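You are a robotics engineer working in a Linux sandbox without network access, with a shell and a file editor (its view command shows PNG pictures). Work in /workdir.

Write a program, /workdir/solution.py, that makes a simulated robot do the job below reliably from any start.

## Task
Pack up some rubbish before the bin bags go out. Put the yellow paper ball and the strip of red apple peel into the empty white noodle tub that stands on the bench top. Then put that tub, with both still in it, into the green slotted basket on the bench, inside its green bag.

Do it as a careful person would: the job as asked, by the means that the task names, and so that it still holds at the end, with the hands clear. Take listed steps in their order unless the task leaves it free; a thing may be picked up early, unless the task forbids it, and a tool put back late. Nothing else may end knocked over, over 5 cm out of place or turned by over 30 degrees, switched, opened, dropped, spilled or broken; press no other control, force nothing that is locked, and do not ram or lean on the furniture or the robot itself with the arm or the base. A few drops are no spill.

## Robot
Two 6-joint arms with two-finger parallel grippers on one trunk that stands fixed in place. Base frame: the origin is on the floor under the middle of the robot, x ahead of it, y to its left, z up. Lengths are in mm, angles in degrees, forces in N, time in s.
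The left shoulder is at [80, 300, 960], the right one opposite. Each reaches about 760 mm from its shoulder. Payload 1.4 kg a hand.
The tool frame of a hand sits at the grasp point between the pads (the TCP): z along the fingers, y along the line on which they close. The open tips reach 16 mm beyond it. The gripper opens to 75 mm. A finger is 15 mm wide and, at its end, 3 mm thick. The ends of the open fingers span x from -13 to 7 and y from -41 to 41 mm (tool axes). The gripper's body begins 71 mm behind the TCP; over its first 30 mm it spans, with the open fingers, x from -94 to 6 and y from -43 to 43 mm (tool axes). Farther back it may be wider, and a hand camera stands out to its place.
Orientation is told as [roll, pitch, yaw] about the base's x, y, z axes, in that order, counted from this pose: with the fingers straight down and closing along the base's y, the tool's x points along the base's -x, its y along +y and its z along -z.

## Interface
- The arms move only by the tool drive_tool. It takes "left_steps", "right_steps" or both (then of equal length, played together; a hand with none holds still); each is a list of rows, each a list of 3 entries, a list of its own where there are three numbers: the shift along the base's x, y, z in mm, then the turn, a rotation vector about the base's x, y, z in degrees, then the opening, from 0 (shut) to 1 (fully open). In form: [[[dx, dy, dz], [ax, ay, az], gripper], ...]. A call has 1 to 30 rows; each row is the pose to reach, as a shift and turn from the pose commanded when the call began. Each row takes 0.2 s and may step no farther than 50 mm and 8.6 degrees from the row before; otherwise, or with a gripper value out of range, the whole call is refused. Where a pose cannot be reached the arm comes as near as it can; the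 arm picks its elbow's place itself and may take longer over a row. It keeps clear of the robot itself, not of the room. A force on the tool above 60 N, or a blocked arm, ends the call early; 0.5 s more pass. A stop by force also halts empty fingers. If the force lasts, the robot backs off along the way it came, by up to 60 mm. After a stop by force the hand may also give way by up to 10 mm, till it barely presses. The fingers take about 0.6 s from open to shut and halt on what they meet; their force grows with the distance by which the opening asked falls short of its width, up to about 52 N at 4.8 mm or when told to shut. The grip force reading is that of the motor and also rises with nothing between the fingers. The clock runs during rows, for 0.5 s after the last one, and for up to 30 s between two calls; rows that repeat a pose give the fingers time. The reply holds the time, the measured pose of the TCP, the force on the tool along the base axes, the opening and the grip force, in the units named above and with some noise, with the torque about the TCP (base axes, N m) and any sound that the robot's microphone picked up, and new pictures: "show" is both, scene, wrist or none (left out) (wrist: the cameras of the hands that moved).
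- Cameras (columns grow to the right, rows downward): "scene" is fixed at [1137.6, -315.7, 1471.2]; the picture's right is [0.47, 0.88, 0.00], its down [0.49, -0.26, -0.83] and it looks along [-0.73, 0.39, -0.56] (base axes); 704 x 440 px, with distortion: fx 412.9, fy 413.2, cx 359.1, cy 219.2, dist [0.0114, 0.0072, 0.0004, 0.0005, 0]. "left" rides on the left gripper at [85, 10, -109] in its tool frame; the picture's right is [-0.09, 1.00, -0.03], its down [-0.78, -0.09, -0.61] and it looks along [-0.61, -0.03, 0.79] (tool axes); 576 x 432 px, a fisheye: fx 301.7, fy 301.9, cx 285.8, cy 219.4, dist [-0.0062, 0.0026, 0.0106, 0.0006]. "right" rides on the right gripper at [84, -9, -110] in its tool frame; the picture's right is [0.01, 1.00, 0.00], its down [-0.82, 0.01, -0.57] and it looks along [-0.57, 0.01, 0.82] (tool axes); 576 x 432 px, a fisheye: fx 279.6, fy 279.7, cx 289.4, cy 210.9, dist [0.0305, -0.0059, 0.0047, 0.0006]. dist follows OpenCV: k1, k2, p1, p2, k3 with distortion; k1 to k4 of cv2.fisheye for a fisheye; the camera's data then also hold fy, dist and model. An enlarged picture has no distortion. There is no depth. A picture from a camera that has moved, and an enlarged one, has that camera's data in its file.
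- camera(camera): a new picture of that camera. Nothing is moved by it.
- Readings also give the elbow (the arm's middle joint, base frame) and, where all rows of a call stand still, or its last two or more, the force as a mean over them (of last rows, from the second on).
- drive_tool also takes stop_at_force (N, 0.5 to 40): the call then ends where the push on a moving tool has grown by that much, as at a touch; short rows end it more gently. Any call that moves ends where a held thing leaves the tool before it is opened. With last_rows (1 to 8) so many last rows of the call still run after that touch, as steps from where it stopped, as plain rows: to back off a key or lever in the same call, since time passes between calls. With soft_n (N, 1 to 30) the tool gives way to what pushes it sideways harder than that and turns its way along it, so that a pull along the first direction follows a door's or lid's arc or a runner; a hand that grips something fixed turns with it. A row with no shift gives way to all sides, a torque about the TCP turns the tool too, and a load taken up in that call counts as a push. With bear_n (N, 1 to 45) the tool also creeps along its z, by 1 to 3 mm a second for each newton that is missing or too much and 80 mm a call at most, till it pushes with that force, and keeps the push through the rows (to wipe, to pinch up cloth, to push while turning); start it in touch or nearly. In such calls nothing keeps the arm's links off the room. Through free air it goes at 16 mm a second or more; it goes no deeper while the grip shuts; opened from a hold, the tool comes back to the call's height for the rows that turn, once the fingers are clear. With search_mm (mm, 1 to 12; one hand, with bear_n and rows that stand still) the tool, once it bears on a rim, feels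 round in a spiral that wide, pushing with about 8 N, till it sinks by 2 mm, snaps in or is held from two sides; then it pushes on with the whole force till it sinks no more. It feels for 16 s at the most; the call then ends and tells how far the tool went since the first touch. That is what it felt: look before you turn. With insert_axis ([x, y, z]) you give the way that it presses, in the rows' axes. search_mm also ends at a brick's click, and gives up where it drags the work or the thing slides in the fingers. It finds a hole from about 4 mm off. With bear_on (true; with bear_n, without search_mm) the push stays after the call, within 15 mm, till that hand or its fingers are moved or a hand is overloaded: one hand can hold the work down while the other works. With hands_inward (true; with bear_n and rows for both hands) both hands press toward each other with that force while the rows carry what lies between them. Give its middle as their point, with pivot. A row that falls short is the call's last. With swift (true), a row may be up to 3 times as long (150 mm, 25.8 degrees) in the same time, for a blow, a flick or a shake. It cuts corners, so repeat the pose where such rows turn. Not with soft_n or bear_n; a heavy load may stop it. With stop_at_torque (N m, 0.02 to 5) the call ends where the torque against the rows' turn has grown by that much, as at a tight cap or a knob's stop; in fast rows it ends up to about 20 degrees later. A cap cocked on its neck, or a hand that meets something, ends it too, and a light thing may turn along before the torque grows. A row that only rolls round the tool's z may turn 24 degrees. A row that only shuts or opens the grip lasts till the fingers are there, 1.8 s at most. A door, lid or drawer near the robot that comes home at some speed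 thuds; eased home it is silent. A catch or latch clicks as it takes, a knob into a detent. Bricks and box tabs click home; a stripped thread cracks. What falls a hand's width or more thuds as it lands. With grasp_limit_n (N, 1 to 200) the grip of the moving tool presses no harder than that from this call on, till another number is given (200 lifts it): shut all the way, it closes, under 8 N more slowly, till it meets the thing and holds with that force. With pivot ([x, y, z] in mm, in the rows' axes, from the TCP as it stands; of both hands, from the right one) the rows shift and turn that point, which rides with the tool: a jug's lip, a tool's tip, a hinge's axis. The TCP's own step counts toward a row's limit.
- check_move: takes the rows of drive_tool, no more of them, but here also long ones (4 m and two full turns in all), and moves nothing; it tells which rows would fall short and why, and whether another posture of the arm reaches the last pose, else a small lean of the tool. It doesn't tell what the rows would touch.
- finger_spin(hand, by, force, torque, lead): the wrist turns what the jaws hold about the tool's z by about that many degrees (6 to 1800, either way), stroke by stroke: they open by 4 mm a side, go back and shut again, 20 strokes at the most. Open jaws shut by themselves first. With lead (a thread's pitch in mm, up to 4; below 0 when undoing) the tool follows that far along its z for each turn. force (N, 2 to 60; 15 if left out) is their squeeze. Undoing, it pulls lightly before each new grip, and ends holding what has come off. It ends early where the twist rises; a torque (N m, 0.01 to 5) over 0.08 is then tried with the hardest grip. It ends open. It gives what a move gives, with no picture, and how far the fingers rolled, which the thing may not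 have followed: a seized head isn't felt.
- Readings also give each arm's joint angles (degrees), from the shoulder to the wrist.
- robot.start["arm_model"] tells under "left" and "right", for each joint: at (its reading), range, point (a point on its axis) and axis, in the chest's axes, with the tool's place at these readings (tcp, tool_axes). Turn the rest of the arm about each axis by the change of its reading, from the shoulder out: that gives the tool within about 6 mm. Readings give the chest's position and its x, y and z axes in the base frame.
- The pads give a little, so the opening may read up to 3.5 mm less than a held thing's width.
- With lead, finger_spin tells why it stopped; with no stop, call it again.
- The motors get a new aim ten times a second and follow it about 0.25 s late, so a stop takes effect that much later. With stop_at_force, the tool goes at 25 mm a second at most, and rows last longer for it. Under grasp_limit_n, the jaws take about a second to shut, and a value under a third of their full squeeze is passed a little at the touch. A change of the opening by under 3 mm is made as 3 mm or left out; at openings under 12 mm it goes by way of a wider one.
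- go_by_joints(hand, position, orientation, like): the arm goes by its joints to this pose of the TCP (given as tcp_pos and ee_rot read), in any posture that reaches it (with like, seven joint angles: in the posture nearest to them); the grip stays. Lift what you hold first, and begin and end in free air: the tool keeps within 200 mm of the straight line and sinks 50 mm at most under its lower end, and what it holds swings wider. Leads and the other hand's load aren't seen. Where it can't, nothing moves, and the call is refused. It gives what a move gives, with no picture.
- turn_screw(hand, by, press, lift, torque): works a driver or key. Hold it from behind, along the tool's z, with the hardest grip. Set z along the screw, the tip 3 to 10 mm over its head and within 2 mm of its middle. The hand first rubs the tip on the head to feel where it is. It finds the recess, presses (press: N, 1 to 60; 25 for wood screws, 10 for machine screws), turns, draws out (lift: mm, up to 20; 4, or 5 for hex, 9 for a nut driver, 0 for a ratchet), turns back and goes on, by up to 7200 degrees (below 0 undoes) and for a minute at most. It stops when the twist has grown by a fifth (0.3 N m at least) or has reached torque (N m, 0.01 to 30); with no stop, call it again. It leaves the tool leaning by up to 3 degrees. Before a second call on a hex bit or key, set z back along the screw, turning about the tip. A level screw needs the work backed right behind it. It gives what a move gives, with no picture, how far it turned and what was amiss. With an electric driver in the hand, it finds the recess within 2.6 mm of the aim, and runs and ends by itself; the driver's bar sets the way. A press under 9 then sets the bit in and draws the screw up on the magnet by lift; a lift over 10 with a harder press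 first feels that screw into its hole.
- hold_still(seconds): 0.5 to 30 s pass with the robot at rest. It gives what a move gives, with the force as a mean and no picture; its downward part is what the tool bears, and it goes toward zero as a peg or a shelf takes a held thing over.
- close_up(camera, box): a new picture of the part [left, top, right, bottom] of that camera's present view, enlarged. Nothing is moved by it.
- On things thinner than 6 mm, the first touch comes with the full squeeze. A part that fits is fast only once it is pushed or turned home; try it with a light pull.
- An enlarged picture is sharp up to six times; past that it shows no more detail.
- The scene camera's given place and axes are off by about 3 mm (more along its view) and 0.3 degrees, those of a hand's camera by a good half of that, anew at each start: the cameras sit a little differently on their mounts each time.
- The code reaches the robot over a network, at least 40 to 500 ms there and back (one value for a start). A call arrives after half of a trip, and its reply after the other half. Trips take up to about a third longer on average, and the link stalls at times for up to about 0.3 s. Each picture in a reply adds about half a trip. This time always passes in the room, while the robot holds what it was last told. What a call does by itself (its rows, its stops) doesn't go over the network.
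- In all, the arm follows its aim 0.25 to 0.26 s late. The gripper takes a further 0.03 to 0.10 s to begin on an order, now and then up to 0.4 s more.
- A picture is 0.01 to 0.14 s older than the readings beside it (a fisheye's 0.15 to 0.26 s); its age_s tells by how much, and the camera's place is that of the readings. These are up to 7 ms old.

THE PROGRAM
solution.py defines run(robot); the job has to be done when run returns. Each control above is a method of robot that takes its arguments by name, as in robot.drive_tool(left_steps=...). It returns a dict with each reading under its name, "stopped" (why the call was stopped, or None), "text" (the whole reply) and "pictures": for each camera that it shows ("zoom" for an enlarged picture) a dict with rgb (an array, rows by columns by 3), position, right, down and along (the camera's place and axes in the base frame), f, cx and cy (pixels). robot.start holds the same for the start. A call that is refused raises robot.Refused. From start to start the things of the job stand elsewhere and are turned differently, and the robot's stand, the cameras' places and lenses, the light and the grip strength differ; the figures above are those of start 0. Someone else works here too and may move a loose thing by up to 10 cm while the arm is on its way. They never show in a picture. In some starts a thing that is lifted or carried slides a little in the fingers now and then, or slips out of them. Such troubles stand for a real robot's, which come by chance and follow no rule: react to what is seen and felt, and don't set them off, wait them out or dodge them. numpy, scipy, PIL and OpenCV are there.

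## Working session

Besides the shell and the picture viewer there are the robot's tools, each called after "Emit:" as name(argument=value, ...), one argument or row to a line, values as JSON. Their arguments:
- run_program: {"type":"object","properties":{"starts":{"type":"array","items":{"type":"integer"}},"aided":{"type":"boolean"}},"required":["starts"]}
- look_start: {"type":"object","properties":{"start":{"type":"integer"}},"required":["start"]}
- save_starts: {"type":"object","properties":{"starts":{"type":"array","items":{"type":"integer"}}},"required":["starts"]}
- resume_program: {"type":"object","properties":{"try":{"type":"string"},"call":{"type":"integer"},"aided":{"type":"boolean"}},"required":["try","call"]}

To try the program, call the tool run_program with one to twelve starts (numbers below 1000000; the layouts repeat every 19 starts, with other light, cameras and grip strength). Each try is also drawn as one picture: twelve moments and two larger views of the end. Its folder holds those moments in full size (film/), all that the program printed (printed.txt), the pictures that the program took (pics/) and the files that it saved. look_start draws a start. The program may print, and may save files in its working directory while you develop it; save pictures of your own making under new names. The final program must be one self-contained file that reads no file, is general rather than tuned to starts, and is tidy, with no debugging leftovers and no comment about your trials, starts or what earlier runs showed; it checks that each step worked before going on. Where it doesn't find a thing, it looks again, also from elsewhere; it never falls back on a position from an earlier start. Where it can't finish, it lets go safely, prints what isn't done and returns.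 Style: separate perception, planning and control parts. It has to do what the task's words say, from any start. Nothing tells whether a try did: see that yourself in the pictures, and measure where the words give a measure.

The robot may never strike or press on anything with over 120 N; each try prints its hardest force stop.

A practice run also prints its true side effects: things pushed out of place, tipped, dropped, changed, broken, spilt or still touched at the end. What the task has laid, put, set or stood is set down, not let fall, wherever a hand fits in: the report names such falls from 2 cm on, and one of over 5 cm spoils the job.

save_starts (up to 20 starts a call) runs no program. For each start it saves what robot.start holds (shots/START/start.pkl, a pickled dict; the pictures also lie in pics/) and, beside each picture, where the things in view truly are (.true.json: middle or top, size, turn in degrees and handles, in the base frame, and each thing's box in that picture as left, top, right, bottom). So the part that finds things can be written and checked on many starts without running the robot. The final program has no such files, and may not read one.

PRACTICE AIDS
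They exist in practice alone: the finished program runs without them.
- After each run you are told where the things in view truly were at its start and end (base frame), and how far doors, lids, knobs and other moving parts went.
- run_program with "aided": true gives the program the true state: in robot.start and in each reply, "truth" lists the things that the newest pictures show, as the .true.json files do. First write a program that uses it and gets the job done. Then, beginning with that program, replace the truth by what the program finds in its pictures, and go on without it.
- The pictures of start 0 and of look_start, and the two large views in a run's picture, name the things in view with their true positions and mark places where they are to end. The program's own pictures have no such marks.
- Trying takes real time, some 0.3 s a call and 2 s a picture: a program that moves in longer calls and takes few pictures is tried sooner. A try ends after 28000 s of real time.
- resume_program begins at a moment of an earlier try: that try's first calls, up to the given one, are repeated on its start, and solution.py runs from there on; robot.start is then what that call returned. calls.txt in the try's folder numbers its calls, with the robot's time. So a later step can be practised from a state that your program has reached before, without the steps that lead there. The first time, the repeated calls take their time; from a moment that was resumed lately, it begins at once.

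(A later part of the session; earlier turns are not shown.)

```bash
cd /workdir && cat src/b_see.py
```

```text
# ---------------------------------------------------------------------------------------------
# Perception
# ---------------------------------------------------------------------------------------------

class View:
    """One picture with its camera's geometry."""

    def __init__(self, picture):
        self.rgb = np.asarray(picture["rgb"])
        self.pose = Pose(np.array(picture["position"], float),
                         np.column_stack([picture["right"], picture["down"], picture["along"]]).astype(float))
        self.focal = np.array([picture["f"], picture.get("fy", picture["f"])], float)
        self.centre = np.array([picture["cx"], picture["cy"]], float)
        self.fisheye = picture.get("model") == "fisheye"
        self.dist = np.array(picture.get("dist", np.zeros(5)), float)
        self.size = np.array(self.rgb.shape[1::-1])

    def project(self, points):
        d = self.pose.local(np.asarray(points, float))
        if self.fisheye:
            off = np.maximum(np.hypot(d[..., :1], d[..., 1:2]), 1e-9)
            angle = np.arctan2(off, d[..., 2:])
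            square = np.minimum(angle, 1.3) ** 2
            flat = d[..., :2] / off * angle * (1 + square * np.polyval(self.dist[3::-1], square))
        else:
            flat = d[..., :2] / np.maximum(d[..., 2:], 1e-3)
            k1, k2, p1, p2, k3 = self.dist
            square = np.minimum((flat ** 2).sum(-1, keepdims=True), 2.0)
            skew = 2 * np.clip(flat @ [p2, p1], -0.1, 0.1)[..., None]
            flat = flat * (np.polyval([k3, k2, k1, 1], square) + skew) + square * [p2, p1]
        return flat * self.focal + self.centre

    def rays(self, pixels):
        flat = (np.asarray(pixels, float) - self.centre) / self.focal
        if self.fisheye:
            seen = np.maximum(np.linalg.norm(flat, axis=-1, keepdims=True), 1e-9)
            angle = seen
            for _ in range(6):
                angle = seen / (1 + angle ** 2 * np.polyval(self.dist[3::-1], angle ** 2))
            d = np.concatenate([flat / seen * np.sin(angle), np.cos(angle)], -1)
        else:
            plain = cv2.undistortPoints(flat.reshape(-1, 1, 2), np.eye(3), self.dist).reshape(flat.shape)
            d = np.concatenate([plain, np.ones_like(plain[..., :1])], -1)
        return unit(d @ self.pose.R.T)

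    def at_height(self, pixels, z):
        """Where the pixels' rays meet a level plane; far away for rays that miss it."""
        rays = self.rays(pixels)
        return self.pose.p + rays * (z - self.pose.p[2]) / np.minimum(rays[..., 2:], -1e-3)

    def shows(self, pixels, margin=2):
        return ((pixels >= margin) & (pixels <= self.size - 1 - margin)).all(-1)

    def pixels_per_mm(self, point):
        d = self.pose.local(point)
        return self.focal[0] / (np.linalg.norm(d) if self.fisheye else max(d[2], 1.0))

    def sample(self, layer, pixels):
        """The layer's values at the pixels; zero outside the picture."""
        column, row = np.moveaxis(np.rint(np.clip(pixels, 0, self.size - 1)).astype(int), -1, 0)
        return layer[row, column] * self.shows(pixels)

    def log_colour(self, blur):
        return np.log(cv2.GaussianBlur(self.rgb.astype(np.float32), (0, 0), blur) + 4)


class Tint:
    """Hue, colour strength and lightness against the bench's own colour, which takes out the camera's cast.

    Red has a hue of about 15 degrees, orange 55, yellow 85 and the bag's green 115.
    """

    def __init__(self, view, on_bench, span=130):
        colour = view.log_colour(0.8)
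        pixels = view.project(grid(on_bench, span, span / 20))
        column, row = np.rint(pixels[view.shows(pixels)]).astype(int).T
        near = colour[row, column] if len(row) > 50 else colour[::8, ::8].reshape(-1, 3)
        plain = np.ptp(near, axis=1) <= max(0.36, np.percentile(np.ptp(near, axis=1), 15))
        near = near[plain]
        colour -= np.median(near[near[:, 1] >= np.percentile(near[:, 1], 85) - 0.35], axis=0)
        self.chroma = (colour[..., 0] - colour[..., 1]) + 1j * (colour[..., 1] - colour[..., 2])
        self.hue, self.strength, self.lightness = np.angle(self.chroma, deg=True), abs(self.chroma), colour[..., 1]

    def mask(self, hues, strength):
        return (self.hue > hues[0]) & (self.hue < hues[1]) & (self.strength > strength)


class Edges:
    """Edge directions as doubled-angle complex numbers, so that only edges along an outline add up."""

    def __init__(self, view, grain):
        self.view = view
        colour = view.log_colour(grain)
        grey = colour.mean(-1)
        layers = (grey, 1.2 * (colour[..., 0] - grey), 1.2 * (colour[..., 2] - grey))
        slopes = [(cv2.Sobel(a, cv2.CV_32F, 1, 0) + 1j * cv2.Sobel(a, cv2.CV_32F, 0, 1)) * grain / 8 for a in layers]
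        self.field = sum(s * s for s in slopes) / (sum(abs(s) ** 2 for s in slopes) + 0.022 ** 2)

    def spread(self, pixels):
        """The field, widened so that an outline that is some pixels off still scores."""
        def blurred(sigma):
            return cv2.GaussianBlur(self.field.real, (0, 0), sigma) + 1j * cv2.GaussianBlur(self.field.imag, (0, 0), sigma)

        return blurred(pixels) - 0.6 * blurred(3 * pixels + 2)

    def score(self, layer, points, tangents):
        pixels = self.view.project(points)
        along = (self.view.project(points + tangents) - pixels) @ [1, 1j]
        return -(self.view.sample(layer, pixels) * np.conj(along / (abs(along) + 1e-9)) ** 2).real


RIM_POINTS, FOOT_POINTS = 44, 12


def outline(vessel, feet, axes, eye, side_heights):
    """Points and tangents of what a vessel shows to an eye: its rim, its two flanks and the front of its foot."""
    to_eye = eye - feet
    rise = (to_eye * axes).sum(-1, keepdims=True)
    front = to_eye - rise * axes
    distance = np.linalg.norm(front, axis=-1, keepdims=True) + 1e-6
    front, flare = front / distance, (vessel.rim - vessel.foot) / vessel.height
    front, across, axes = front[:, None], np.cross(axes, front)[:, None], np.broadcast_to(axes, feet.shape)[:, None]
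    flank = np.arccos(np.clip((vessel.foot + flare * rise) / distance, -1, 1))
    heights = np.r_[np.full(RIM_POINTS, vessel.height), np.zeros(FOOT_POINTS), side_heights, side_heights]
    angles = np.hstack([np.linspace(-np.pi, np.pi, RIM_POINTS, endpoint=False) + 0 * flank,
                        np.linspace(-0.9, 0.9, FOOT_POINTS) * flank,
                        np.repeat([-1, 1], len(side_heights)) * flank])[..., None]
    outward = np.cos(angles) * front + np.sin(angles) * across
    points = feet[:, None] + outward * vessel.radius_at(heights)[:, None] + axes * heights[:, None]
    tangents = np.cos(angles) * across - np.sin(angles) * front
    flanks = slice(RIM_POINTS + FOOT_POINTS, None)
    tangents[:, flanks] = axes + flare * outward[:, flanks]
    return points, tangents


@dataclass
class SeenTub:
    foot: np.ndarray
    axis: np.ndarray
    share: float

    @property
    def middle(self):
        return self.foot + self.axis * TUB.height * 0.7


class TubFinder:
    """Fits the tub's outline to a picture's edges. A fit counts if enough of that outline is seen."""

    def __init__(self, view, near):
        self.view, scale = view, view.pixels_per_mm(near + TUB.height * UP)
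        self.edges = Edges(view, max(0.8, 0.7 * scale))
        self.rough, self.middling, self.fine = (self.edges.spread(max(0.5, mm * scale)) for mm in (2.5, 1.2, 0.4))

    def scores(self, layer, feet, axes):
        return self.edges.score(layer, *outline(TUB, feet, axes, self.view.pose.p, np.linspace(10, 75, 7)))

    def polish(self, foot, axis, slack):
        """Refine a rough place. The tub's known size gives its distance; slack bounds its lean."""
        rim = foot + axis * TUB.height
        sight, sideways = rim - self.view.pose.p, unit(np.cross(axis, [1, 0.1, 0]))
        across = unit(np.cross(sight, sideways + axis))
        shifts = np.array([10 * across, 10 * unit(np.cross(sight, across)), 0.04 * sight + 5 * unit(sight)])
        leans = np.radians(slack) * np.array([sideways, np.cross(axis, sideways)])

        def placed(x):
            axes = unit(axis + x[3:].T @ leans)
            return rim + x[:3].T @ shifts - axes * TUB.height, axes

        x = np.zeros(5)
        for layer, span in ((self.middling, 1), (self.fine, 0.3)):
            x, value = best_of(lambda x: -self.scores(layer, *placed(x)).mean(-1), around(x, span), 25, 60)
        foot, axis = placed(x)
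        return value, SeenTub(foot, axis, (self.scores(self.edges.field, foot[None], axis[None]) > 0.25).mean())

    def best_among(self, feet, axes, slack):
        axes = np.broadcast_to(axes, feet.shape)
        rims, fits = feet + axes * TUB.height, []
        rating = np.concatenate([self.scores(self.rough, feet[i:i + 3000], axes[i:i + 3000]).mean(-1)
                                 for i in range(0, len(feet), 3000)])
        for _ in range(3):
            best = rating.argmax()
            fits.append(self.polish(feet[best], axes[best], slack))
            rating[np.linalg.norm(rims - rims[best], axis=1) + np.linalg.norm(feet - feet[best], axis=1) < 30] = -1
        return min(fits, key=lambda fit: fit[0])[1]

    def standing(self, near, span, slack=0.0):
        heights = (-14, 0, 14) if slack else (0,)
        return self.best_among(np.vstack([grid(near + dz * UP, span, 4) for dz in heights]), UP, slack)

    def held(self, tool, tub_in_tool):
        """The tub in the fingers, where it may have swung or slid."""
        swings = np.meshgrid(np.arange(-8, 9, 4), np.arange(-40, 41, 4), np.arange(-15, 16, 3))
        R = tool.R @ turn("xyz", *swings).reshape(-1, 3, 3)
        slides = (-8, -2, 4, 10, 16)
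        feet = np.vstack([tool.point([0, 0, slide]) + R @ tub_in_tool.p for slide in slides])
        return self.best_among(feet, np.tile(R @ tub_in_tool.R[:, 2], (len(slides), 1)), 5)


BAG_SHAPE = np.vstack([ring(radius, z, 32) for z, radius in ((105, 88), (135, 104), (165, 114), (195, 116), (218, 106))])


def find_bag(view, near, span):
    """Roughly the foot of the basket, from the silhouette of its bright green bag; None if there is none."""
    scale = view.pixels_per_mm(near + 150 * UP)
    green = closed(Tint(view, near, 220).mask((100, 125), 0.42), 9 * scale)
    green = cv2.GaussianBlur(green.astype(np.float32), (0, 0), 3 * scale)
    feet = grid(near, span, 12)
    filled = view.sample(green, view.project(feet[:, None] + BAG_SHAPE[::3])).mean(-1)
    if filled.max() < 0.5:
        return None
    foot = feet[filled.argmax()]
    for reach in (48, 9):
        hull = cv2.convexHull(view.project(foot + BAG_SHAPE).astype(np.float32), returnPoints=False).ravel()
        border = strung(BAG_SHAPE[np.r_[hull, hull[0]]], 10)
        outward = unit(border - 165 * UP) * 7
        feet = grid(foot, reach, reach / 12)[:, None]
        contrast = (view.sample(green, view.project(feet + border - outward))
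                    - view.sample(green, view.project(feet + border + outward)))
        foot = feet[contrast.mean(-1).argmax(), 0]
    return foot


def fit_basket(view, rough):
    """The basket's foot from its own edges: the flanks, the foot, and the rim that shows through the bag."""
    scale = view.pixels_per_mm(rough + 150 * UP)
    edges = Edges(view, max(0.8, 0.7 * scale))
    layer, feet, heights = edges.spread(max(0.6, 1.0 * scale)), grid(rough, 20, 1), np.linspace(12, 80, 8)
    outer = edges.score(layer, *outline(Vessel(69, BASKET.rim, 206), feet, UP, view.pose.p, heights))
    inner = edges.score(layer, *outline(Vessel(69, BASKET_INSIDE.rim, 208), feet, UP, view.pose.p, heights))
    rating = np.c_[outer, inner[:, :RIM_POINTS]].mean(-1) - 1e-4 * ((feet - rough) ** 2).sum(-1)
    return feet[rating.argmax()]


def closed(mask, pixels):
    size = int(pixels) | 1
    return cv2.morphologyEx(mask.astype(np.uint8), cv2.MORPH_CLOSE, cv2.getStructuringElement(cv2.MORPH_ELLIPSE, (size, size)))


@dataclass
class Patch:
    """A coloured patch of a picture, taken as a thing at a known height."""
    middle: np.ndarray
    heading: float
    length: float
    breadth: float
    hue: float
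    strength: float
    lightness: float
    alone: float
    doubt: float = 0.0


def patches(view, tint, mask, near, span):
    """The mask's patches within the span about a place, at that place's height."""
    scale = view.pixels_per_mm(near)
    labels, _ = ndimage.label(ndimage.binary_fill_holes(closed(mask, 4 * scale)))
    bare = (tint.strength < 0.14) & (tint.lightness > -0.8)
    for number, box in enumerate(ndimage.find_objects(labels), 1):
        pixels = np.argwhere(labels[box] == number)[:, ::-1] + [box[1].start, box[0].start]
        if len(pixels) < max(8, 25 * scale ** 2):
            continue
        middle = view.at_height(pixels.mean(0), near[2])
        if np.linalg.norm(middle - near) > span:
            continue
        facing = view.rays(pixels) * np.linalg.norm(middle - view.pose.p)
        breadth, length = 4 * np.sqrt(excess(np.linalg.eigvalsh(np.cov(facing.T))[1:]))
        along = np.linalg.eigh(np.cov(view.at_height(pixels, near[2])[:, :2].T))[1][:, 1]
        column, row = pixels[mask[pixels[:, 1], pixels[:, 0]]].T
        chroma = tint.chroma[row, column].mean()
        yield Patch(middle, np.degrees(np.arctan2(along[1], along[0])), length, breadth, np.angle(chroma, deg=True),
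                    abs(chroma), np.median(tint.lightness[row, column]),
                    view.sample(bare, view.project(middle + ring(48, 0, 24))).mean())


def outside(value, low, high, unit_size):
    return (max(low - value, value - high, 0.0) / unit_size) ** 2


class Ball:
    name, middle_height, widths = "the yellow paper ball", BALL_MIDDLE, (22, 68)

    @staticmethod
    def colour(tint):
        return tint.mask((64, 104), 0.2)

    mask = colour

    @staticmethod
    def doubt(p):
        return (outside(p.hue, 78, 94, 3) + outside(p.strength, 0.3, 0.75, 0.08) + outside(p.length, 48, 64, 6)
                + outside(p.breadth, 42, 58, 7) + outside(p.alone, 0.6, 1, 0.3))


class Peel:
    name, middle_height, widths = "the apple peel", PEEL_MIDDLE, (2.5, 52)

    @staticmethod
    def colour(tint):
        return tint.mask((-25, 45), 0.3)

    @staticmethod
    def mask(tint):
        return tint.mask((-25, 66), 0.22)

    @staticmethod
    def doubt(p):
        return (outside(p.hue, 0, 36, 5) + outside(p.lightness, -1.8, -0.6, 0.2) + outside(p.length, 30, 56, 6)
                + outside(p.breadth, 8, 19, 3) + outside(p.strength, 0.33, 2, 0.06) + outside(p.alone, 0.6, 1, 0.2))


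MOST_DOUBT = 9.0


def find_litter(view, kind, near, span, most_doubt=MOST_DOUBT):
    """Patches that may be this piece of litter, the likeliest first."""
    tint = Tint(view, near - kind.middle_height * UP)
    found = list(patches(view, tint, kind.mask(tint), near, span))
    for patch in found:
        patch.doubt = kind.doubt(patch) + (np.linalg.norm(patch.middle - near) / span) ** 2
    return sorted((patch for patch in found if patch.doubt < most_doubt), key=lambda patch: patch.doubt)


def litter_in_tub(view, kind, tub):
    """The mean line of sight to this litter's colour inside the tub's rim, or None if it doesn't show there."""
    rim = tub.foot + ring(TUB.rim - 4, TUB.height, 24) @ levelling(tub.axis)
    within = cv2.fillPoly(np.zeros(view.rgb.shape[:2], np.uint8), [np.rint(view.project(rim)).astype(np.int32)], 1)
    mask = ndimage.binary_opening(kind.colour(Tint(view, tub.foot)) & (within > 0))
    if mask.sum() < (300 if kind is Ball else 15) * view.pixels_per_mm(tub.foot) ** 2:
        return None
    return view.rays(np.argwhere(mask).mean(0)[::-1])


class BareBench:
    """A map of how far each place lies from anything that isn't bare bench top."""
    STEP, SPAN = 4.0, 400.0

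    def __init__(self, view, tub_foot):
        count = int(2 * self.SPAN / self.STEP) + 1
        points = grid(tub_foot, self.SPAN, self.STEP).reshape(count, count, 3)
        self.corner, pixels, tint = points[0, 0], view.project(points), Tint(view, tub_foot)
        layers = [cv2.remap(np.ascontiguousarray(layer, np.float32), pixels.astype(np.float32), None, cv2.INTER_LINEAR)
                  for layer in (tint.chroma.real, tint.chroma.imag, tint.lightness)]
        red, yellow, light = (cv2.GaussianBlur(layer, (0, 0), 1.2) for layer in layers)
        slope = np.sqrt(sum(np.hypot(*np.gradient(layer)) ** 2 for layer in (2 * red, 2 * yellow, light)))
        bare = (np.hypot(red, yellow) < 0.055) & (abs(light) < 0.6) & (slope < 0.035) & view.shows(pixels)
        labels, _ = ndimage.label(ndimage.binary_opening(ndimage.median_filter(bare, 3), iterations=3))
        beside = labels[np.linalg.norm(points - tub_foot, axis=-1) < 130]
        bare = labels == 1 + np.bincount(beside, minlength=2)[1:].argmax()
        shadow = view.at_height(view.project(tub_foot + TUB_POINTS * [1.45, 1.45, 1.1]), tub_foot[2])
        own = cv2.convexHull(np.rint((shadow - self.corner)[:, 1::-1] / self.STEP).astype(np.int32))
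        self.distance = ndimage.distance_transform_edt(cv2.fillPoly(bare.astype(np.uint8), [own], 1)) * self.STEP

    def room(self, points):
        return ndimage.map_coordinates(self.distance, (points - self.corner)[:, :2].T / self.STEP, order=0)
```

```bash
cd /workdir && cat src/c_plan.py
```

```text
# ---------------------------------------------------------------------------------------------
# Planning
# ---------------------------------------------------------------------------------------------

FINGERS_DOWN = np.diag([-1.0, 1.0, -1.0])
FULL_OPENING = 75.0


class Kinematics:
    """Closed-form model of one arm: base swing, shoulder, elbow, wrist pitch, wrist swing, roll."""
    LOW = np.array([-140.0, -88, 2, -88, 2, -118])
    HIGH = np.array([140.0, 118, 175, 88, 178, 118])
    SHOULDER_AHEAD, UPPER_ARM, FOREARM, WRIST_LINK = 20.0, 264.0, 252.24, 74.0
    FOREARM_BEND = np.arctan2(60, 245)
    WRIST_IN_TOOL = np.array([-44.0, 0.0, -166.3])
    LONGEST_STRETCH = 503.0

    def __init__(self, model, chest):
        self.base = np.array([*model["point"][0][:2], model["point"][1][2]]) + chest

    def bearing(self, point):
        return np.degrees(np.arctan2(point[1] - self.base[1], point[0] - self.base[0]))

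    def joints(self, pose):
        """Joint angles for the poses, and by how much each pose is out of range (0 if it is within)."""
        wrist = pose.point(self.WRIST_IN_TOOL) - self.base
        swing = np.arctan2(wrist[..., 1], wrist[..., 0])
        c, s, z = np.cos(swing), np.sin(swing), pose.R[..., 2]
        lean = np.arctan2(z[..., 0] * c + z[..., 1] * s, -z[..., 2])
        aside = np.arcsin(np.clip(z[..., 1] * c - z[..., 0] * s, -1, 1))
        ahead = np.stack([np.cos(lean) * c, np.cos(lean) * s, np.sin(lean)], -1)
        roll = np.arctan2((ahead * pose.R[..., 1]).sum(-1), -(ahead * pose.R[..., 0]).sum(-1))
        out = np.hypot(wrist[..., 0], wrist[..., 1]) - self.SHOULDER_AHEAD - self.WRIST_LINK * np.sin(lean)
        up = wrist[..., 2] + self.WRIST_LINK * np.cos(lean)
        stretch, a, b = np.hypot(out, up), self.UPPER_ARM, self.FOREARM
        bend = np.arccos(np.clip((stretch ** 2 - a * a - b * b) / (2 * a * b), -1, 1))
        shoulder = np.arctan2(out, up) - np.arctan2(b * np.sin(bend), a + b * np.cos(bend))
        elbow = bend + self.FOREARM_BEND
        q = np.degrees(np.stack([swing, shoulder, elbow, np.pi - lean - shoulder - elbow, np.pi / 2 - aside, roll], -1))
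        beyond = (excess(q - self.HIGH + 5) + excess(self.LOW + 5 - q)).sum(-1)
        return q, beyond + excess(stretch - self.LONGEST_STRETCH)

    def frames(self, q):
        """The tool's pose and the places of the elbow, the forearm's end, the wrist and the wrist's motor."""
        swing, shoulder, elbow, pitch, aside, roll = np.moveaxis(q, -1, 0)
        heading = turn("z", swing)

        def link(angle, length):
            return heading @ turn("y", angle) @ UP * length

        at_elbow = self.base + heading[..., 0] * self.SHOULDER_AHEAD + link(shoulder, self.UPPER_ARM)
        at_pitch = at_elbow + link(shoulder + elbow - np.degrees(self.FOREARM_BEND), self.FOREARM)
        total = shoulder + elbow + pitch
        wrist = at_pitch + link(total, self.WRIST_LINK)
        R = heading @ turn("zxy", -roll, 90 - aside, total - 180) @ FINGERS_DOWN
        return Pose(wrist - R @ self.WRIST_IN_TOOL, R), at_elbow, at_pitch, wrist, wrist + link(total - 90, 55)

    def pose(self, q):
        return self.frames(q)[0]

    def link_spheres(self, q):
        """Centres and radii of spheres that cover the arm from the elbow to the wrist."""
        _, elbow, pitch, wrist, motor = self.frames(q)
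        centres = [elbow + t * (pitch - elbow) for t in np.linspace(0, 1, 6)] + [wrist, motor]
        return np.stack(centres, -2), np.full(len(centres), 38.0)


class HandShape:
    """Spheres (x, y, z, radius), in the tool frame, along the edges of the hand and of its camera."""
    FINGER_EDGE = strung([(7, 25, -68), (7, 25, -48), (7, 16, -30), (6, 7, -10), (6, 2, 16), (-7, 2, 16),
                          (-26, 6, -8), (-46, 17, -33), (-62, 23, -45), (-94, 25, -54), (-94, 25, -68)])
    PLATE_EDGE = strung([(6, 0, -64), (6, 36, -64), (0, 43, -72), (-84, 43, -72), (-94, 36, -64), (-94, 0, -64),
                         (-94, 15, -110), (-84, 43, -84), (0, 43, -84)], 25)

    def __init__(self, camera_at):
        housing = camera_at + [7, 0, -9]
        stick = strung([(-15, 0, housing[2] - 4), housing - [0, 0, 4]], 20)
        self.camera = np.vstack([np.c_[stick, np.full(len(stick), 6.0)], [*housing, 16.0]])

    def body(self, opening):
        half = np.vstack([self.FINGER_EDGE + [0, opening / 2, 0], self.PLATE_EDGE])
        edges = np.vstack([half, half * [1, -1, 1]])
        motor = [(-44, 0, z, 29) for z in (-110, -135)]
        return np.vstack([np.c_[edges, np.zeros(len(edges))], motor])

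    def whole(self, opening):
        return np.vstack([self.body(opening), self.camera])


def room_outside(vessel, foot, points):
    """Distance from the points to a vessel taken as solid; negative within it."""
    d = points - foot
    aside = np.hypot(d[..., 0], d[..., 1]) - vessel.radius_at(d[..., 2])
    above = d[..., 2] - vessel.height
    return np.where((aside > 0) & (above > 0), np.hypot(aside, above), np.maximum(aside, above))


def room_inside(vessel, foot, points):
    """Distance to a vessel's wall for points that have to stay within it or above it."""
    d = points - foot
    aside = vessel.radius_at(d[..., 2]) - np.hypot(d[..., 0], d[..., 1])
    above = d[..., 2] - vessel.height
    return np.where((aside > 0) & (above > 0), np.hypot(aside, above), np.maximum(aside, above))


def least_room(room, pose, spheres):
    return (room(pose.place(spheres[:, :3])) - spheres[:, 3]).min(-1)


@dataclass
class Obstacles:
    """Upright things on the bench, as (vessel, foot) pairs."""
    solids: list = field(default_factory=list)

    def room(self, points):
        free = np.full(points.shape[:-1], 1000.0)
        for vessel, foot in self.solids:
            free = np.minimum(free, room_outside(vessel, foot, points))
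        return free


def hand_axes(yaw, pitch, roll):
    """Fingers down, pitched so that the camera sinks, rolled so that one finger sinks, then yawed."""
    return turn("yxz", -pitch, roll, yaw) @ FINGERS_DOWN


def backed_off(pose, distance):
    """The pose withdrawn along a line halfway between the fingers' own direction and the vertical."""
    return pose.shifted(distance * unit(UP - pose.R[..., 2]))


TUB_FLARE = np.degrees(np.arctan2(TUB.rim - TUB.foot, TUB.height))


def rim_grip(side, pitch, yaw=0.0):
    """The tool's pose, in the tub's frame, with the tub's wall between the pads."""
    R = hand_axes(yaw, pitch, -side * TUB_FLARE)
    return Pose(turn("z", yaw) @ np.array([0, side * (TUB.rim - 0.8), TUB.height - 3.0]), R)


def tub_spheres(tub_in_tool):
    return np.c_[tub_in_tool.place(TUB_POINTS), np.zeros(len(TUB_POINTS))]


class Planner:
    """Chooses poses and paths for one arm. Each choice comes with a cost; from IMPOSSIBLE on it is no good."""
    IMPOSSIBLE = 150.0
    MOST_TUB_LEAN = 15.0

    def __init__(self, kinematics, shape):
        self.kin, self.shape = kinematics, shape

    def strain(self, pose):
        return 30 * self.kin.joints(pose)[1]

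    def room(self, pose, spheres, obstacles):
        centres, radii = self.kin.link_spheres(self.kin.joints(pose)[0])
        return np.minimum(least_room(obstacles.room, pose, spheres), (obstacles.room(centres) - radii).min(-1))

    def approach_cost(self, pose, opening, bench, obstacles, way):
        """Cost of being out of reach or too near to something, at a grasp and on the way in to it."""
        spheres = self.shape.whole(opening)
        upper = spheres[spheres[:, 2] < -30]
        cost = 8 * excess(20 - least_room(lambda x: x[..., 2] - bench, pose, upper))
        for at in (pose, backed_off(pose, way / 2), backed_off(pose, way)):
            room = self.room(at, spheres, obstacles)
            cost = cost + self.strain(at) + 0.6 * excess(22 - room) + 5 * excess(8 - room)
        return cost

    def ball_grasp(self, middle, obstacles):
        bearing = self.kin.bearing(middle)

        def pose_of(x):
            R = hand_axes(bearing + x[0], x[1], x[2])
            return Pose(middle - R @ np.array([-3.0, 0, 5]), R)

        def cost(x):
            taste = 0.05 * abs(x[0]) + 0.01 * (x[1] - 15) ** 2 + 0.06 * x[2] ** 2
            return taste + self.approach_cost(pose_of(x), FULL_OPENING, middle[2] - BALL_MIDDLE, obstacles, 100)

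        x, value = best_of(cost, [(-125, 125), (-25, 55), (-25, 25)], 30)
        return pose_of(x), value

    def peel_grasp(self, middle, heading, opening, obstacles):
        """Across the strip, with the lower fingertip on the bench."""
        bearing, bench = self.kin.bearing(middle), middle[2] - PEEL_MIDDLE
        tips = [(x, y, 16) for x in (-7, 6) for y in (-9, 9)]

        def pose_of(x):
            R = hand_axes(bearing + x[0], x[1], x[2])
            pose = Pose(middle - R @ np.array([-2.0, 0, 11]), R)
            return pose.shifted((bench - pose.place(tips)[..., 2].min(-1))[..., None] * UP)

        def cost(x):
            askew = (bearing + x[0] - heading + 90) % 180 - 90
            taste = 0.03 * abs(x[0]) + 0.008 * (x[1] - 10) ** 2 + 0.12 * x[2] ** 2 + 0.06 * askew ** 2
            return taste + self.approach_cost(pose_of(x), opening, bench, obstacles, 90)

        x, value = best_of(cost, [(-125, 125), (-25, 55), (-25, 25)], 40)
        return pose_of(x), value

    def tub_grasp(self, foot, side, pitch, opening, obstacles):
        yaws = np.arange(-180.0, 180.0, 3.0)
        poses = rim_grip(side, pitch, yaws).shifted(foot)
        cost = self.approach_cost(poses, opening, foot[2], obstacles, 50) + 0.03 * abs(self.kin.joints(poses)[0][:, 5])
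        best = cost.argmin()
        return Pose(poses.p[best], poses.R[best]), cost[best]

    def release_in_tub(self, foot, load, opening, ball, obstacles):
        """The pose that brings the load (spheres in the tool frame) nearest to the tub's floor."""
        bearing, body = self.kin.bearing(foot), self.shape.body(opening)
        whole, middle = self.shape.whole(opening), load[:, :3].mean(0)

        def pose_of(x):
            R = hand_axes(bearing + x[3], x[4], x[5])
            return Pose(foot + x[:3].T - R @ middle, R)

        def inside(points):
            return room_inside(TUB, foot, points)

        def around(points):
            return np.minimum(room_outside(TUB, foot, points), points[..., 2] - foot[2] - 25)

        def cost(x):
            pose = pose_of(x)
            fall = least_room(lambda points: points[..., 2] - foot[2], pose, load) - 6
            total = abs(fall) + 10 * excess(-fall) + 10 * excess(fall - 32) + 0.01 * abs(x[3]) + 0.004 * x[5] ** 2
            total += self.strain(pose) + self.strain(pose.shifted(25 * UP))
            total += 4 * excess(6 - least_room(inside, pose, body)) + 4 * excess(4 - least_room(inside, pose, load))
            total += 4 * excess(10 - least_room(around, pose, self.shape.camera))
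            total += 3 * excess(12 - self.room(pose, whole, obstacles))
            if ball is None:
                return total + 0.25 * excess(20 - np.hypot(x[0], x[1]))
            gap = least_room(lambda points: np.linalg.norm(points - ball, axis=-1), pose, np.vstack([body, load]))
            return total + 3 * excess(BALL_RADIUS - gap)

        x, value = best_of(cost, [(-40, 40), (-40, 40), (5, 90), (-125, 125), (-10, 55), (-30, 30)])
        return pose_of(x), value

    def above(self, pose, point, height):
        """A reachable pose that has a point of the tool frame straight above its present place."""
        target, bearing = pose.point(point) + height * UP, np.radians(self.kin.bearing(pose.p))
        leans = np.array(sorted(np.arange(-30.0, 62.0, 2.0), key=abs))
        R = turn_by(np.outer(leans, [np.sin(bearing), -np.cos(bearing), 0])) @ pose.R
        poses = Pose(target - R @ np.asarray(point, float), R)
        best = self.strain(poses).argmin()
        return Pose(poses.p[best], R[best])

    def way_into_basket(self, foot, tub_in_tool, opening):
        """Poses that lower the held tub from above the bag to as deep in the basket as the hand fits."""
        bearing, hand, tub = self.kin.bearing(foot), self.shape.body(opening), tub_spheres(tub_in_tool)
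        middle = tub_in_tool.point([0, 0, TUB.height / 2])

        def pose_of(x):
            R = turn("zxyz", x[3], x[4], x[5], bearing) @ FINGERS_DOWN
            return Pose(foot + x[:3].T - R @ middle, R)

        def inside(points):
            return room_inside(BASKET_INSIDE, foot, points)

        def off_wall(points):
            return np.maximum(inside(points), room_outside(BASKET, foot, points))

        def measures(x):
            pose = pose_of(x)
            tilt = np.degrees(np.arccos(np.clip((pose.R @ tub_in_tool.R)[..., 2, 2], -1, 1)))
            lowest = least_room(lambda points: points[..., 2] - foot[2], pose, tub)
            hand_room = np.minimum(least_room(inside, pose, hand), least_room(off_wall, pose, self.shape.camera))
            return self.strain(pose), hand_room, least_room(inside, pose, tub), tilt, lowest

        def final_cost(x):
            strain, hand_room, tub_room, tilt, lowest = measures(x)
            tight = excess(10 - hand_room) + excess(6 - tub_room) + excess(4 - lowest)
            return x[2] - TUB.height / 2 + strain + 10 * tight + 0.02 * abs(x[3]) + 4 * excess(tilt - self.MOST_TUB_LEAN)

        x, value = best_of(final_cost, [(-40, 40), (-40, 40), (45, 150), (-110, 110), (-35, 35), (-45, 25)], 120)
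        way = [x]
        while measures(way[-1])[4] < BASKET_WITH_BAG.height + 15:
            below = way[-1]

            def step_cost(x, below=below):
                strain, hand_room, tub_room, tilt, _ = measures(x)
                change = ((x.T - below) ** 2 @ [1, 1, 0, 3, 3, 3]) * 0.02
                tight = 0.1 * excess(22 - hand_room) ** 2 + 0.1 * excess(20 - tub_room) ** 2
                return strain + change + tight + 0.01 * tilt ** 2 + 0.004 * (x[0] ** 2 + x[1] ** 2)

            centre, span = below + [0, 0, 22, 0, 0, 0], np.array([15, 15, 0.01, 6, 8, 10])
            way.append(best_of(step_cost, list(zip(centre - span, centre + span)), 20)[0])
        return [pose_of(x) for x in reversed(way)], value

    def path(self, start, goal, spheres, bench, obstacles):
        """Poses from start to goal along straight lines in joint space, by way of higher ones where needed."""
        def lifted(pose, height):
            return self.kin.joints(self.above(pose, np.zeros(3), height))[0]

        def room(q):
            pose = self.kin.pose(q)
            return np.minimum(self.room(pose, spheres, obstacles), least_room(lambda x: x[..., 2] - bench - 45, pose, spheres))

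        first, last = self.kin.joints(start)[0], self.kin.joints(goal)[0]
        heights = (0, 40, 80, 130, 190)
        ups, downs = [lifted(start, h) for h in heights], [lifted(goal, h) for h in heights]
        ends = np.minimum(room(np.array([first, last])), 25)
        best, least = None, np.inf
        for up in ups:
            for down in downs:
                q = strung([first, up, down, last], 4.0)
                run = np.r_[0, np.cumsum(np.linalg.norm(np.diff(q, axis=0), axis=1))]
                wanted = np.minimum(25, np.minimum(ends[0] + run, ends[1] + run[-1] - run))
                cost = run[-1] + 12 * excess(wanted - room(q)).max()
                if cost < least:
                    best, least = q, cost
        return [self.kin.pose(q) for q in best[1:]]
```

```bash
cd /workdir && cat src/d_arm.py src/e_aided.py src/x_log.py dev/common.py; ls; ls dev
```

```text
# ---------------------------------------------------------------------------------------------
# Control
# ---------------------------------------------------------------------------------------------

def separation(a, b):
    """Distance between two poses, where a degree of turn counts as 5.5 mm."""
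    return max(np.linalg.norm(b.p - a.p), 5.5 * np.linalg.norm(turn_between(a.R, b.R)), 1e-6)


def paced(way, speed):
    """One pose for each row along the way, easing in and out; speed is in mm a second."""
    run = np.r_[0, np.cumsum([separation(a, b) for a, b in zip(way, way[1:])])]
    count = int(np.ceil(run[-1] / (0.2 * speed))) + 2
    pace = np.minimum(1, np.minimum(np.arange(count) + 1, count - np.arange(count)) / 3)
    marks = np.interp(np.cumsum(pace) / pace.sum() * run[-1], run, np.arange(len(way)))
    index = np.minimum(marks.astype(int), len(way) - 2)
    return [way[i].toward(way[i + 1], mark - i) for i, mark in zip(index, marks)]


def within_row_limits(start, poses):
    rows = []
    for a, b in zip([start] + poses, poses):
        count = int(np.ceil(separation(a, b) / 46))
        rows += [a.toward(b, (i + 1) / count) for i in range(count)]
    return rows


class Arm:
    """One arm: turns absolute poses into the robot's relative rows and keeps the latest readings."""
    MOST_ROWS = 30

    def __init__(self, robot, side):
        self.robot, self.side, self.reading = robot, side, robot.start
        self.aim = self.pose
        self.opening = self.width
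        self.kin = Kinematics(robot.start["arm_model"][side], np.array(robot.start["chest position"]))
        self.shape = HandShape(self.pose.local(np.array(robot.start["pictures"][side]["position"])))
        self.plan = Planner(self.kin, self.shape)
        self.trail = np.outer([1, -1], [0.25, 0.7, 0.6, 0.45, 0.3, 0.3])

    @property
    def pose(self):
        return Pose(np.array(self.reading[self.side + "_tcp_pos"], float),
                    turn("xyz", *self.reading[self.side + "_ee_rot"]) @ FINGERS_DOWN)

    @property
    def width(self):
        return self.reading[self.side + "_gripper_width"]

    def drive(self, poses, **options):
        """Play one pose a row. Tells whether all rows ran."""
        grip = float(np.clip(self.opening / FULL_OPENING, 0, 1))
        poses = within_row_limits(self.aim, poses)
        for first in range(0, len(poses), self.MOST_ROWS):
            part = poses[first:first + self.MOST_ROWS]
            rows = [[(pose.p - self.aim.p).tolist(), turn_between(self.aim.R, pose.R).tolist(), grip] for pose in part]
            self.reading = self.robot.drive_tool(**{self.side + "_steps": rows}, **options)
            if self.reading["stopped"]:
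                self.aim = self.pose
                return False
            self.aim = part[-1]
        return True

    def follow(self, way, speed=160.0, learn=True, **options):
        """Move through the poses. Each soft joint is aimed ahead by as much as it has been seen to trail."""
        before = self.kin.joints(self.pose)[0]
        lead, rows = self.kin.joints(self.aim)[0] - before, []
        for pose in paced([self.pose] + list(way), speed):
            q = self.kin.joints(pose)[0]
            step, before = q - before, q
            lead = lead + (np.where(step > 0, self.trail[0], self.trail[1]) - lead) * np.minimum(0.7, abs(step) / 0.3)
            rows.append(self.kin.pose(q + lead))
        arrived = self.drive(rows, **options)
        if arrived and learn:
            seen = np.clip(before + lead - self.kin.joints(self.pose)[0], -2, 2)
            for trail, moved in zip(self.trail, (step > 0.25, step < -0.25)):
                trail[moved] += 0.3 * (seen - trail)[moved]
        return arrived

    def grip(self, opening, force=None):
        self.opening = opening
        self.drive([self.aim] * 2, **({} if force is None else {"grasp_limit_n": force}))


def run(robot):
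    s=robot.start
    def T(name,r=s,size=None):
        c=[t for t in r['truth'] if t['name']==name and (size is None or t['size'][0]==size)]
        return min(c,key=lambda t:t['centre'][1]) if c else None
    tub=T('noodle tub');bench=tub['foot_top_z'][0]
    foot=np.array(tub['centre'][:2]+[bench]);bf=np.array(T('waste basket')['centre'][:2]+[bench])
    ball=np.array(T('paper ball',size=60)['centre']);peel=T('apple peel')
    L,R=Arm(robot,'left'),Arm(robot,'right')
    sc=s['pictures']['scene']
    def zoom(X,mm):
        d=np.array(X)-sc['position']; z=d@sc['along'];u,v=sc['cx']+sc['f']*(d@sc['right'])/z, sc['cy']+sc['f']*(d@sc['down'])/z;h=mm*sc['f']/z
        return robot.close_up(camera='scene',box=[max(0,int(u-h*1.6)),max(0,int(v-h)),min(704,int(u+h*1.6)),min(440,int(v+h))])
    def look(A): 
        r=robot.camera(camera=A.side);print('   truth',[(t['name'],t['centre'],t.get('tilt')) for t in (T('paper ball',r,60),T('apple peel',r),T('noodle tub',r),T('waste basket',r)) if t]);return r
    ob=Obstacles([(BASKET_WITH_BAG,bf),(TUB,foot)]);ob1=Obstacles([(BASKET_WITH_BAG,bf)])
    def go(A,goal,load=None,o=ob,speed=160):
        sp=A.shape.whole(A.opening)
        if load is not None: sp=np.vstack([sp,load])
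        A.follow(A.plan.path(A.pose,goal,sp,bench,o),speed)
    L.grip(0)
    up=L.plan.above(L.aim,np.zeros(3),max(0,1050-L.aim.p[2]))
    L.follow([up,L.kin.pose(np.array([0,-25,95,75,90,0.]))]);L.grip(75);look(L);robot.camera(camera='scene')
    zoom(bf+[0,0,120],170);zoom(foot+[0,0,40],90);zoom(ball,70);zoom(peel['centre'],70)
    inball=None
    for name in('ball','peel'):
        t=_tm.time()
        if name=='ball': g,c=R.plan.ball_grasp(ball,ob);R.opening=75
        else: g,c=R.plan.peel_grasp(np.array(peel['centre']),peel['yaw'],40,ob);R.opening=45
        print(name,c,g.p,R.kin.joints(g),_tm.time()-t)
        go(R,backed_off(g,100));look(R)
        R.follow([backed_off(g,45)],100);look(R)
        R.follow([g],60);look(R);zoom(g.p,80)
        R.grip(0,10);w=R.width
        R.follow([backed_off(g,100)],100);look(R)
        load=np.array([[-3,0,5,BALL_RADIUS]]) if name=='ball' else np.c_[g.local(np.array(peel['centre'])+np.outer([-18,0,18],unit(np.cross(g.R[:,1],UP)))),[7,7,7]]
        t=_tm.time();rel,c=R.plan.release_in_tub(foot,load,w+10,inball,ob1);print('rel',c,rel.point(load[:,:3].mean(0))-foot,R.kin.joints(rel),_tm.time()-t)
        m=load[:,:3].mean(0);h=bench+135-rel.point(m)[2]
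        way=[R.plan.above(rel,m,h*k) for k in(1,.75,.5,.25,0)]
        go(R,way[0],load);look(R);zoom(foot+[0,0,80],110)
        lag=R.aim.p-R.pose.p
        R.follow([p for p in way],80);look(R);zoom(foot+[0,0,80],110)
        R.grip(w+10);R.follow(way[::-1],100);r=look(R)
        b=T('paper ball',r,60);inball=np.array(b['centre']) if b else None
    go(R,R.kin.pose(np.array([-10,-10,100,70,90,0.])))
    r=zoom(foot+[0,0,40],90);foot=np.array(T('noodle tub',r)['centre'][:2]+[bench])
    opts=[]
    for side in(1,-1):
      for pitch in(19,):
        t=_tm.time();g,c=L.plan.tub_grasp(foot,side,pitch,40,ob1);tt=rim_grip(side,pitch).inverse()
        way,c2=L.plan.way_into_basket(bf,tt,14);print(side,pitch,c,c2,_tm.time()-t);opts.append((c+c2,g,tt,way))
    _,g,tt,way=min(opts,key=lambda o:o[0])
    for p in way[::5]+way[-1:]: print(p.p-bf,L.kin.joints(p),np.degrees(np.arccos((p.R@tt.R)[2,2])))
    L.opening=45
    go(L,L.plan.above(g,np.zeros(3),90));look(L);L.follow([backed_off(g,35)],100);look(L)
    L.follow([g],60);look(L);L.grip(0,20);look(L)
    L.follow([L.plan.above(g,np.zeros(3),50)],80);look(L);zoom(foot+[0,0,80],110)
    go(L,way[0],tub_spheres(tt),ob1,110);look(L);zoom(bf+[0,0,200],200)
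    lag=L.aim.p-L.pose.p;n=len(way)
    for part in(way[:n//2],way[n//2:-2],way[-2:]):
        L.follow([p for p in part],50);look(L);zoom(bf+[0,0,150],200)
    L.grip(14);look(L);zoom(bf+[0,0,150],200)
    L.follow(way[::-1],80);look(L);zoom(bf+[0,0,150],200)
    L.follow([L.kin.pose(np.array([0,-25,95,75,90,0.]))]);look(L);robot.camera(camera='scene')

import pickle as _pk, time as _tm
class Logged:
    def __init__(s, robot):
        s.r=robot; s.start=robot.start; s.Refused=robot.Refused; s.log=[('start',{},robot.start)]; s.n=0
    def __getattr__(s,name):
        def f(**k):
            r=getattr(s.r,name)(**k); s.n+=1; s.log.append((name,k,r))
            if name=='drive_tool':
                for h in('left','right'):
                    if h+'_steps' in k:
                        print(f"  #{s.n} t{r['t']} {h[0]} n{len(k[h+'_steps'])} d{np.round(k[h+'_steps'][-1][0]).tolist()} p{r[h+'_tcp_pos']} r{r[h+'_ee_rot']} F{r[h+'_wrist_force']} w{r[h+'_gripper_width']} g{r[h+'_grip_force']}",r['stopped'] or '',[l for l in r['text'].split('\n') if 'ound' in l or 'short' in l] or '')
            return r
        return f
    def save(s):
        for _,_,r in s.log:
            for p in r.get('pictures',{}).values():
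                p['png']=cv2.imencode('.png',p.pop('rgb'))[1]
        _pk.dump(s.log,open('log.pkl','wb'))
_run=run
def run(robot):
    np.set_printoptions(precision=1,suppress=True)
    L=Logged(robot)
    import contextlib
    with open('out.txt','w') as f, contextlib.redirect_stdout(f):
        try: _run(L)
        finally: L.save()
import sys;sys.path.insert(0,'/workdir')
import pickle,numpy as np,cv2,glob,json
np.set_printoptions(precision=1,suppress=True,linewidth=200)
def load(run):
    log=pickle.load(open(glob.glob(f'/workdir/runs/*{run}/log.pkl')[0],'rb'))
    for _,_,r in log:
        for p in r.get('pictures',{}).values():
            if 'png' in p: p['rgb']=cv2.imdecode(p['png'],1)
    return log
def shot(s):
    d=pickle.load(open(f'/workdir/shots/{s}/start.pkl','rb'));T=[]
    for c in('scene','right','left'): T+=json.load(open(f'/workdir/shots/{s}/pics/000_{c}.true.json'))['things']
    return d,truth(T)
def truth(T):
    def g(n,f=lambda t:True):
        c=[t for t in T if t['name']==n and f(t)]
        return min(c,key=lambda t:t['centre'][1]) if c else None
    return dict(ball=g('paper ball',lambda t:t['size']==[60,55,48]),peel=g('apple peel'),tub=g('noodle tub',lambda t:t['centre'][1]<395 or t['centre'][0]>430),basket=g('waste basket',lambda t:t['centre'][1]<410))
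dev
pics
runs
shots
solution.py
src
start0
view
bare.py
bas1.py
bas2.py
bas3.py
build.sh
cal1.py
col.py
common.py
handview.py
k.py
kin0.py
lit1.py
mont.py
opt.py
ov.py
prof.py
s1.py
t1.py
t2.py
track.py
tub1.py
tub2.py
```

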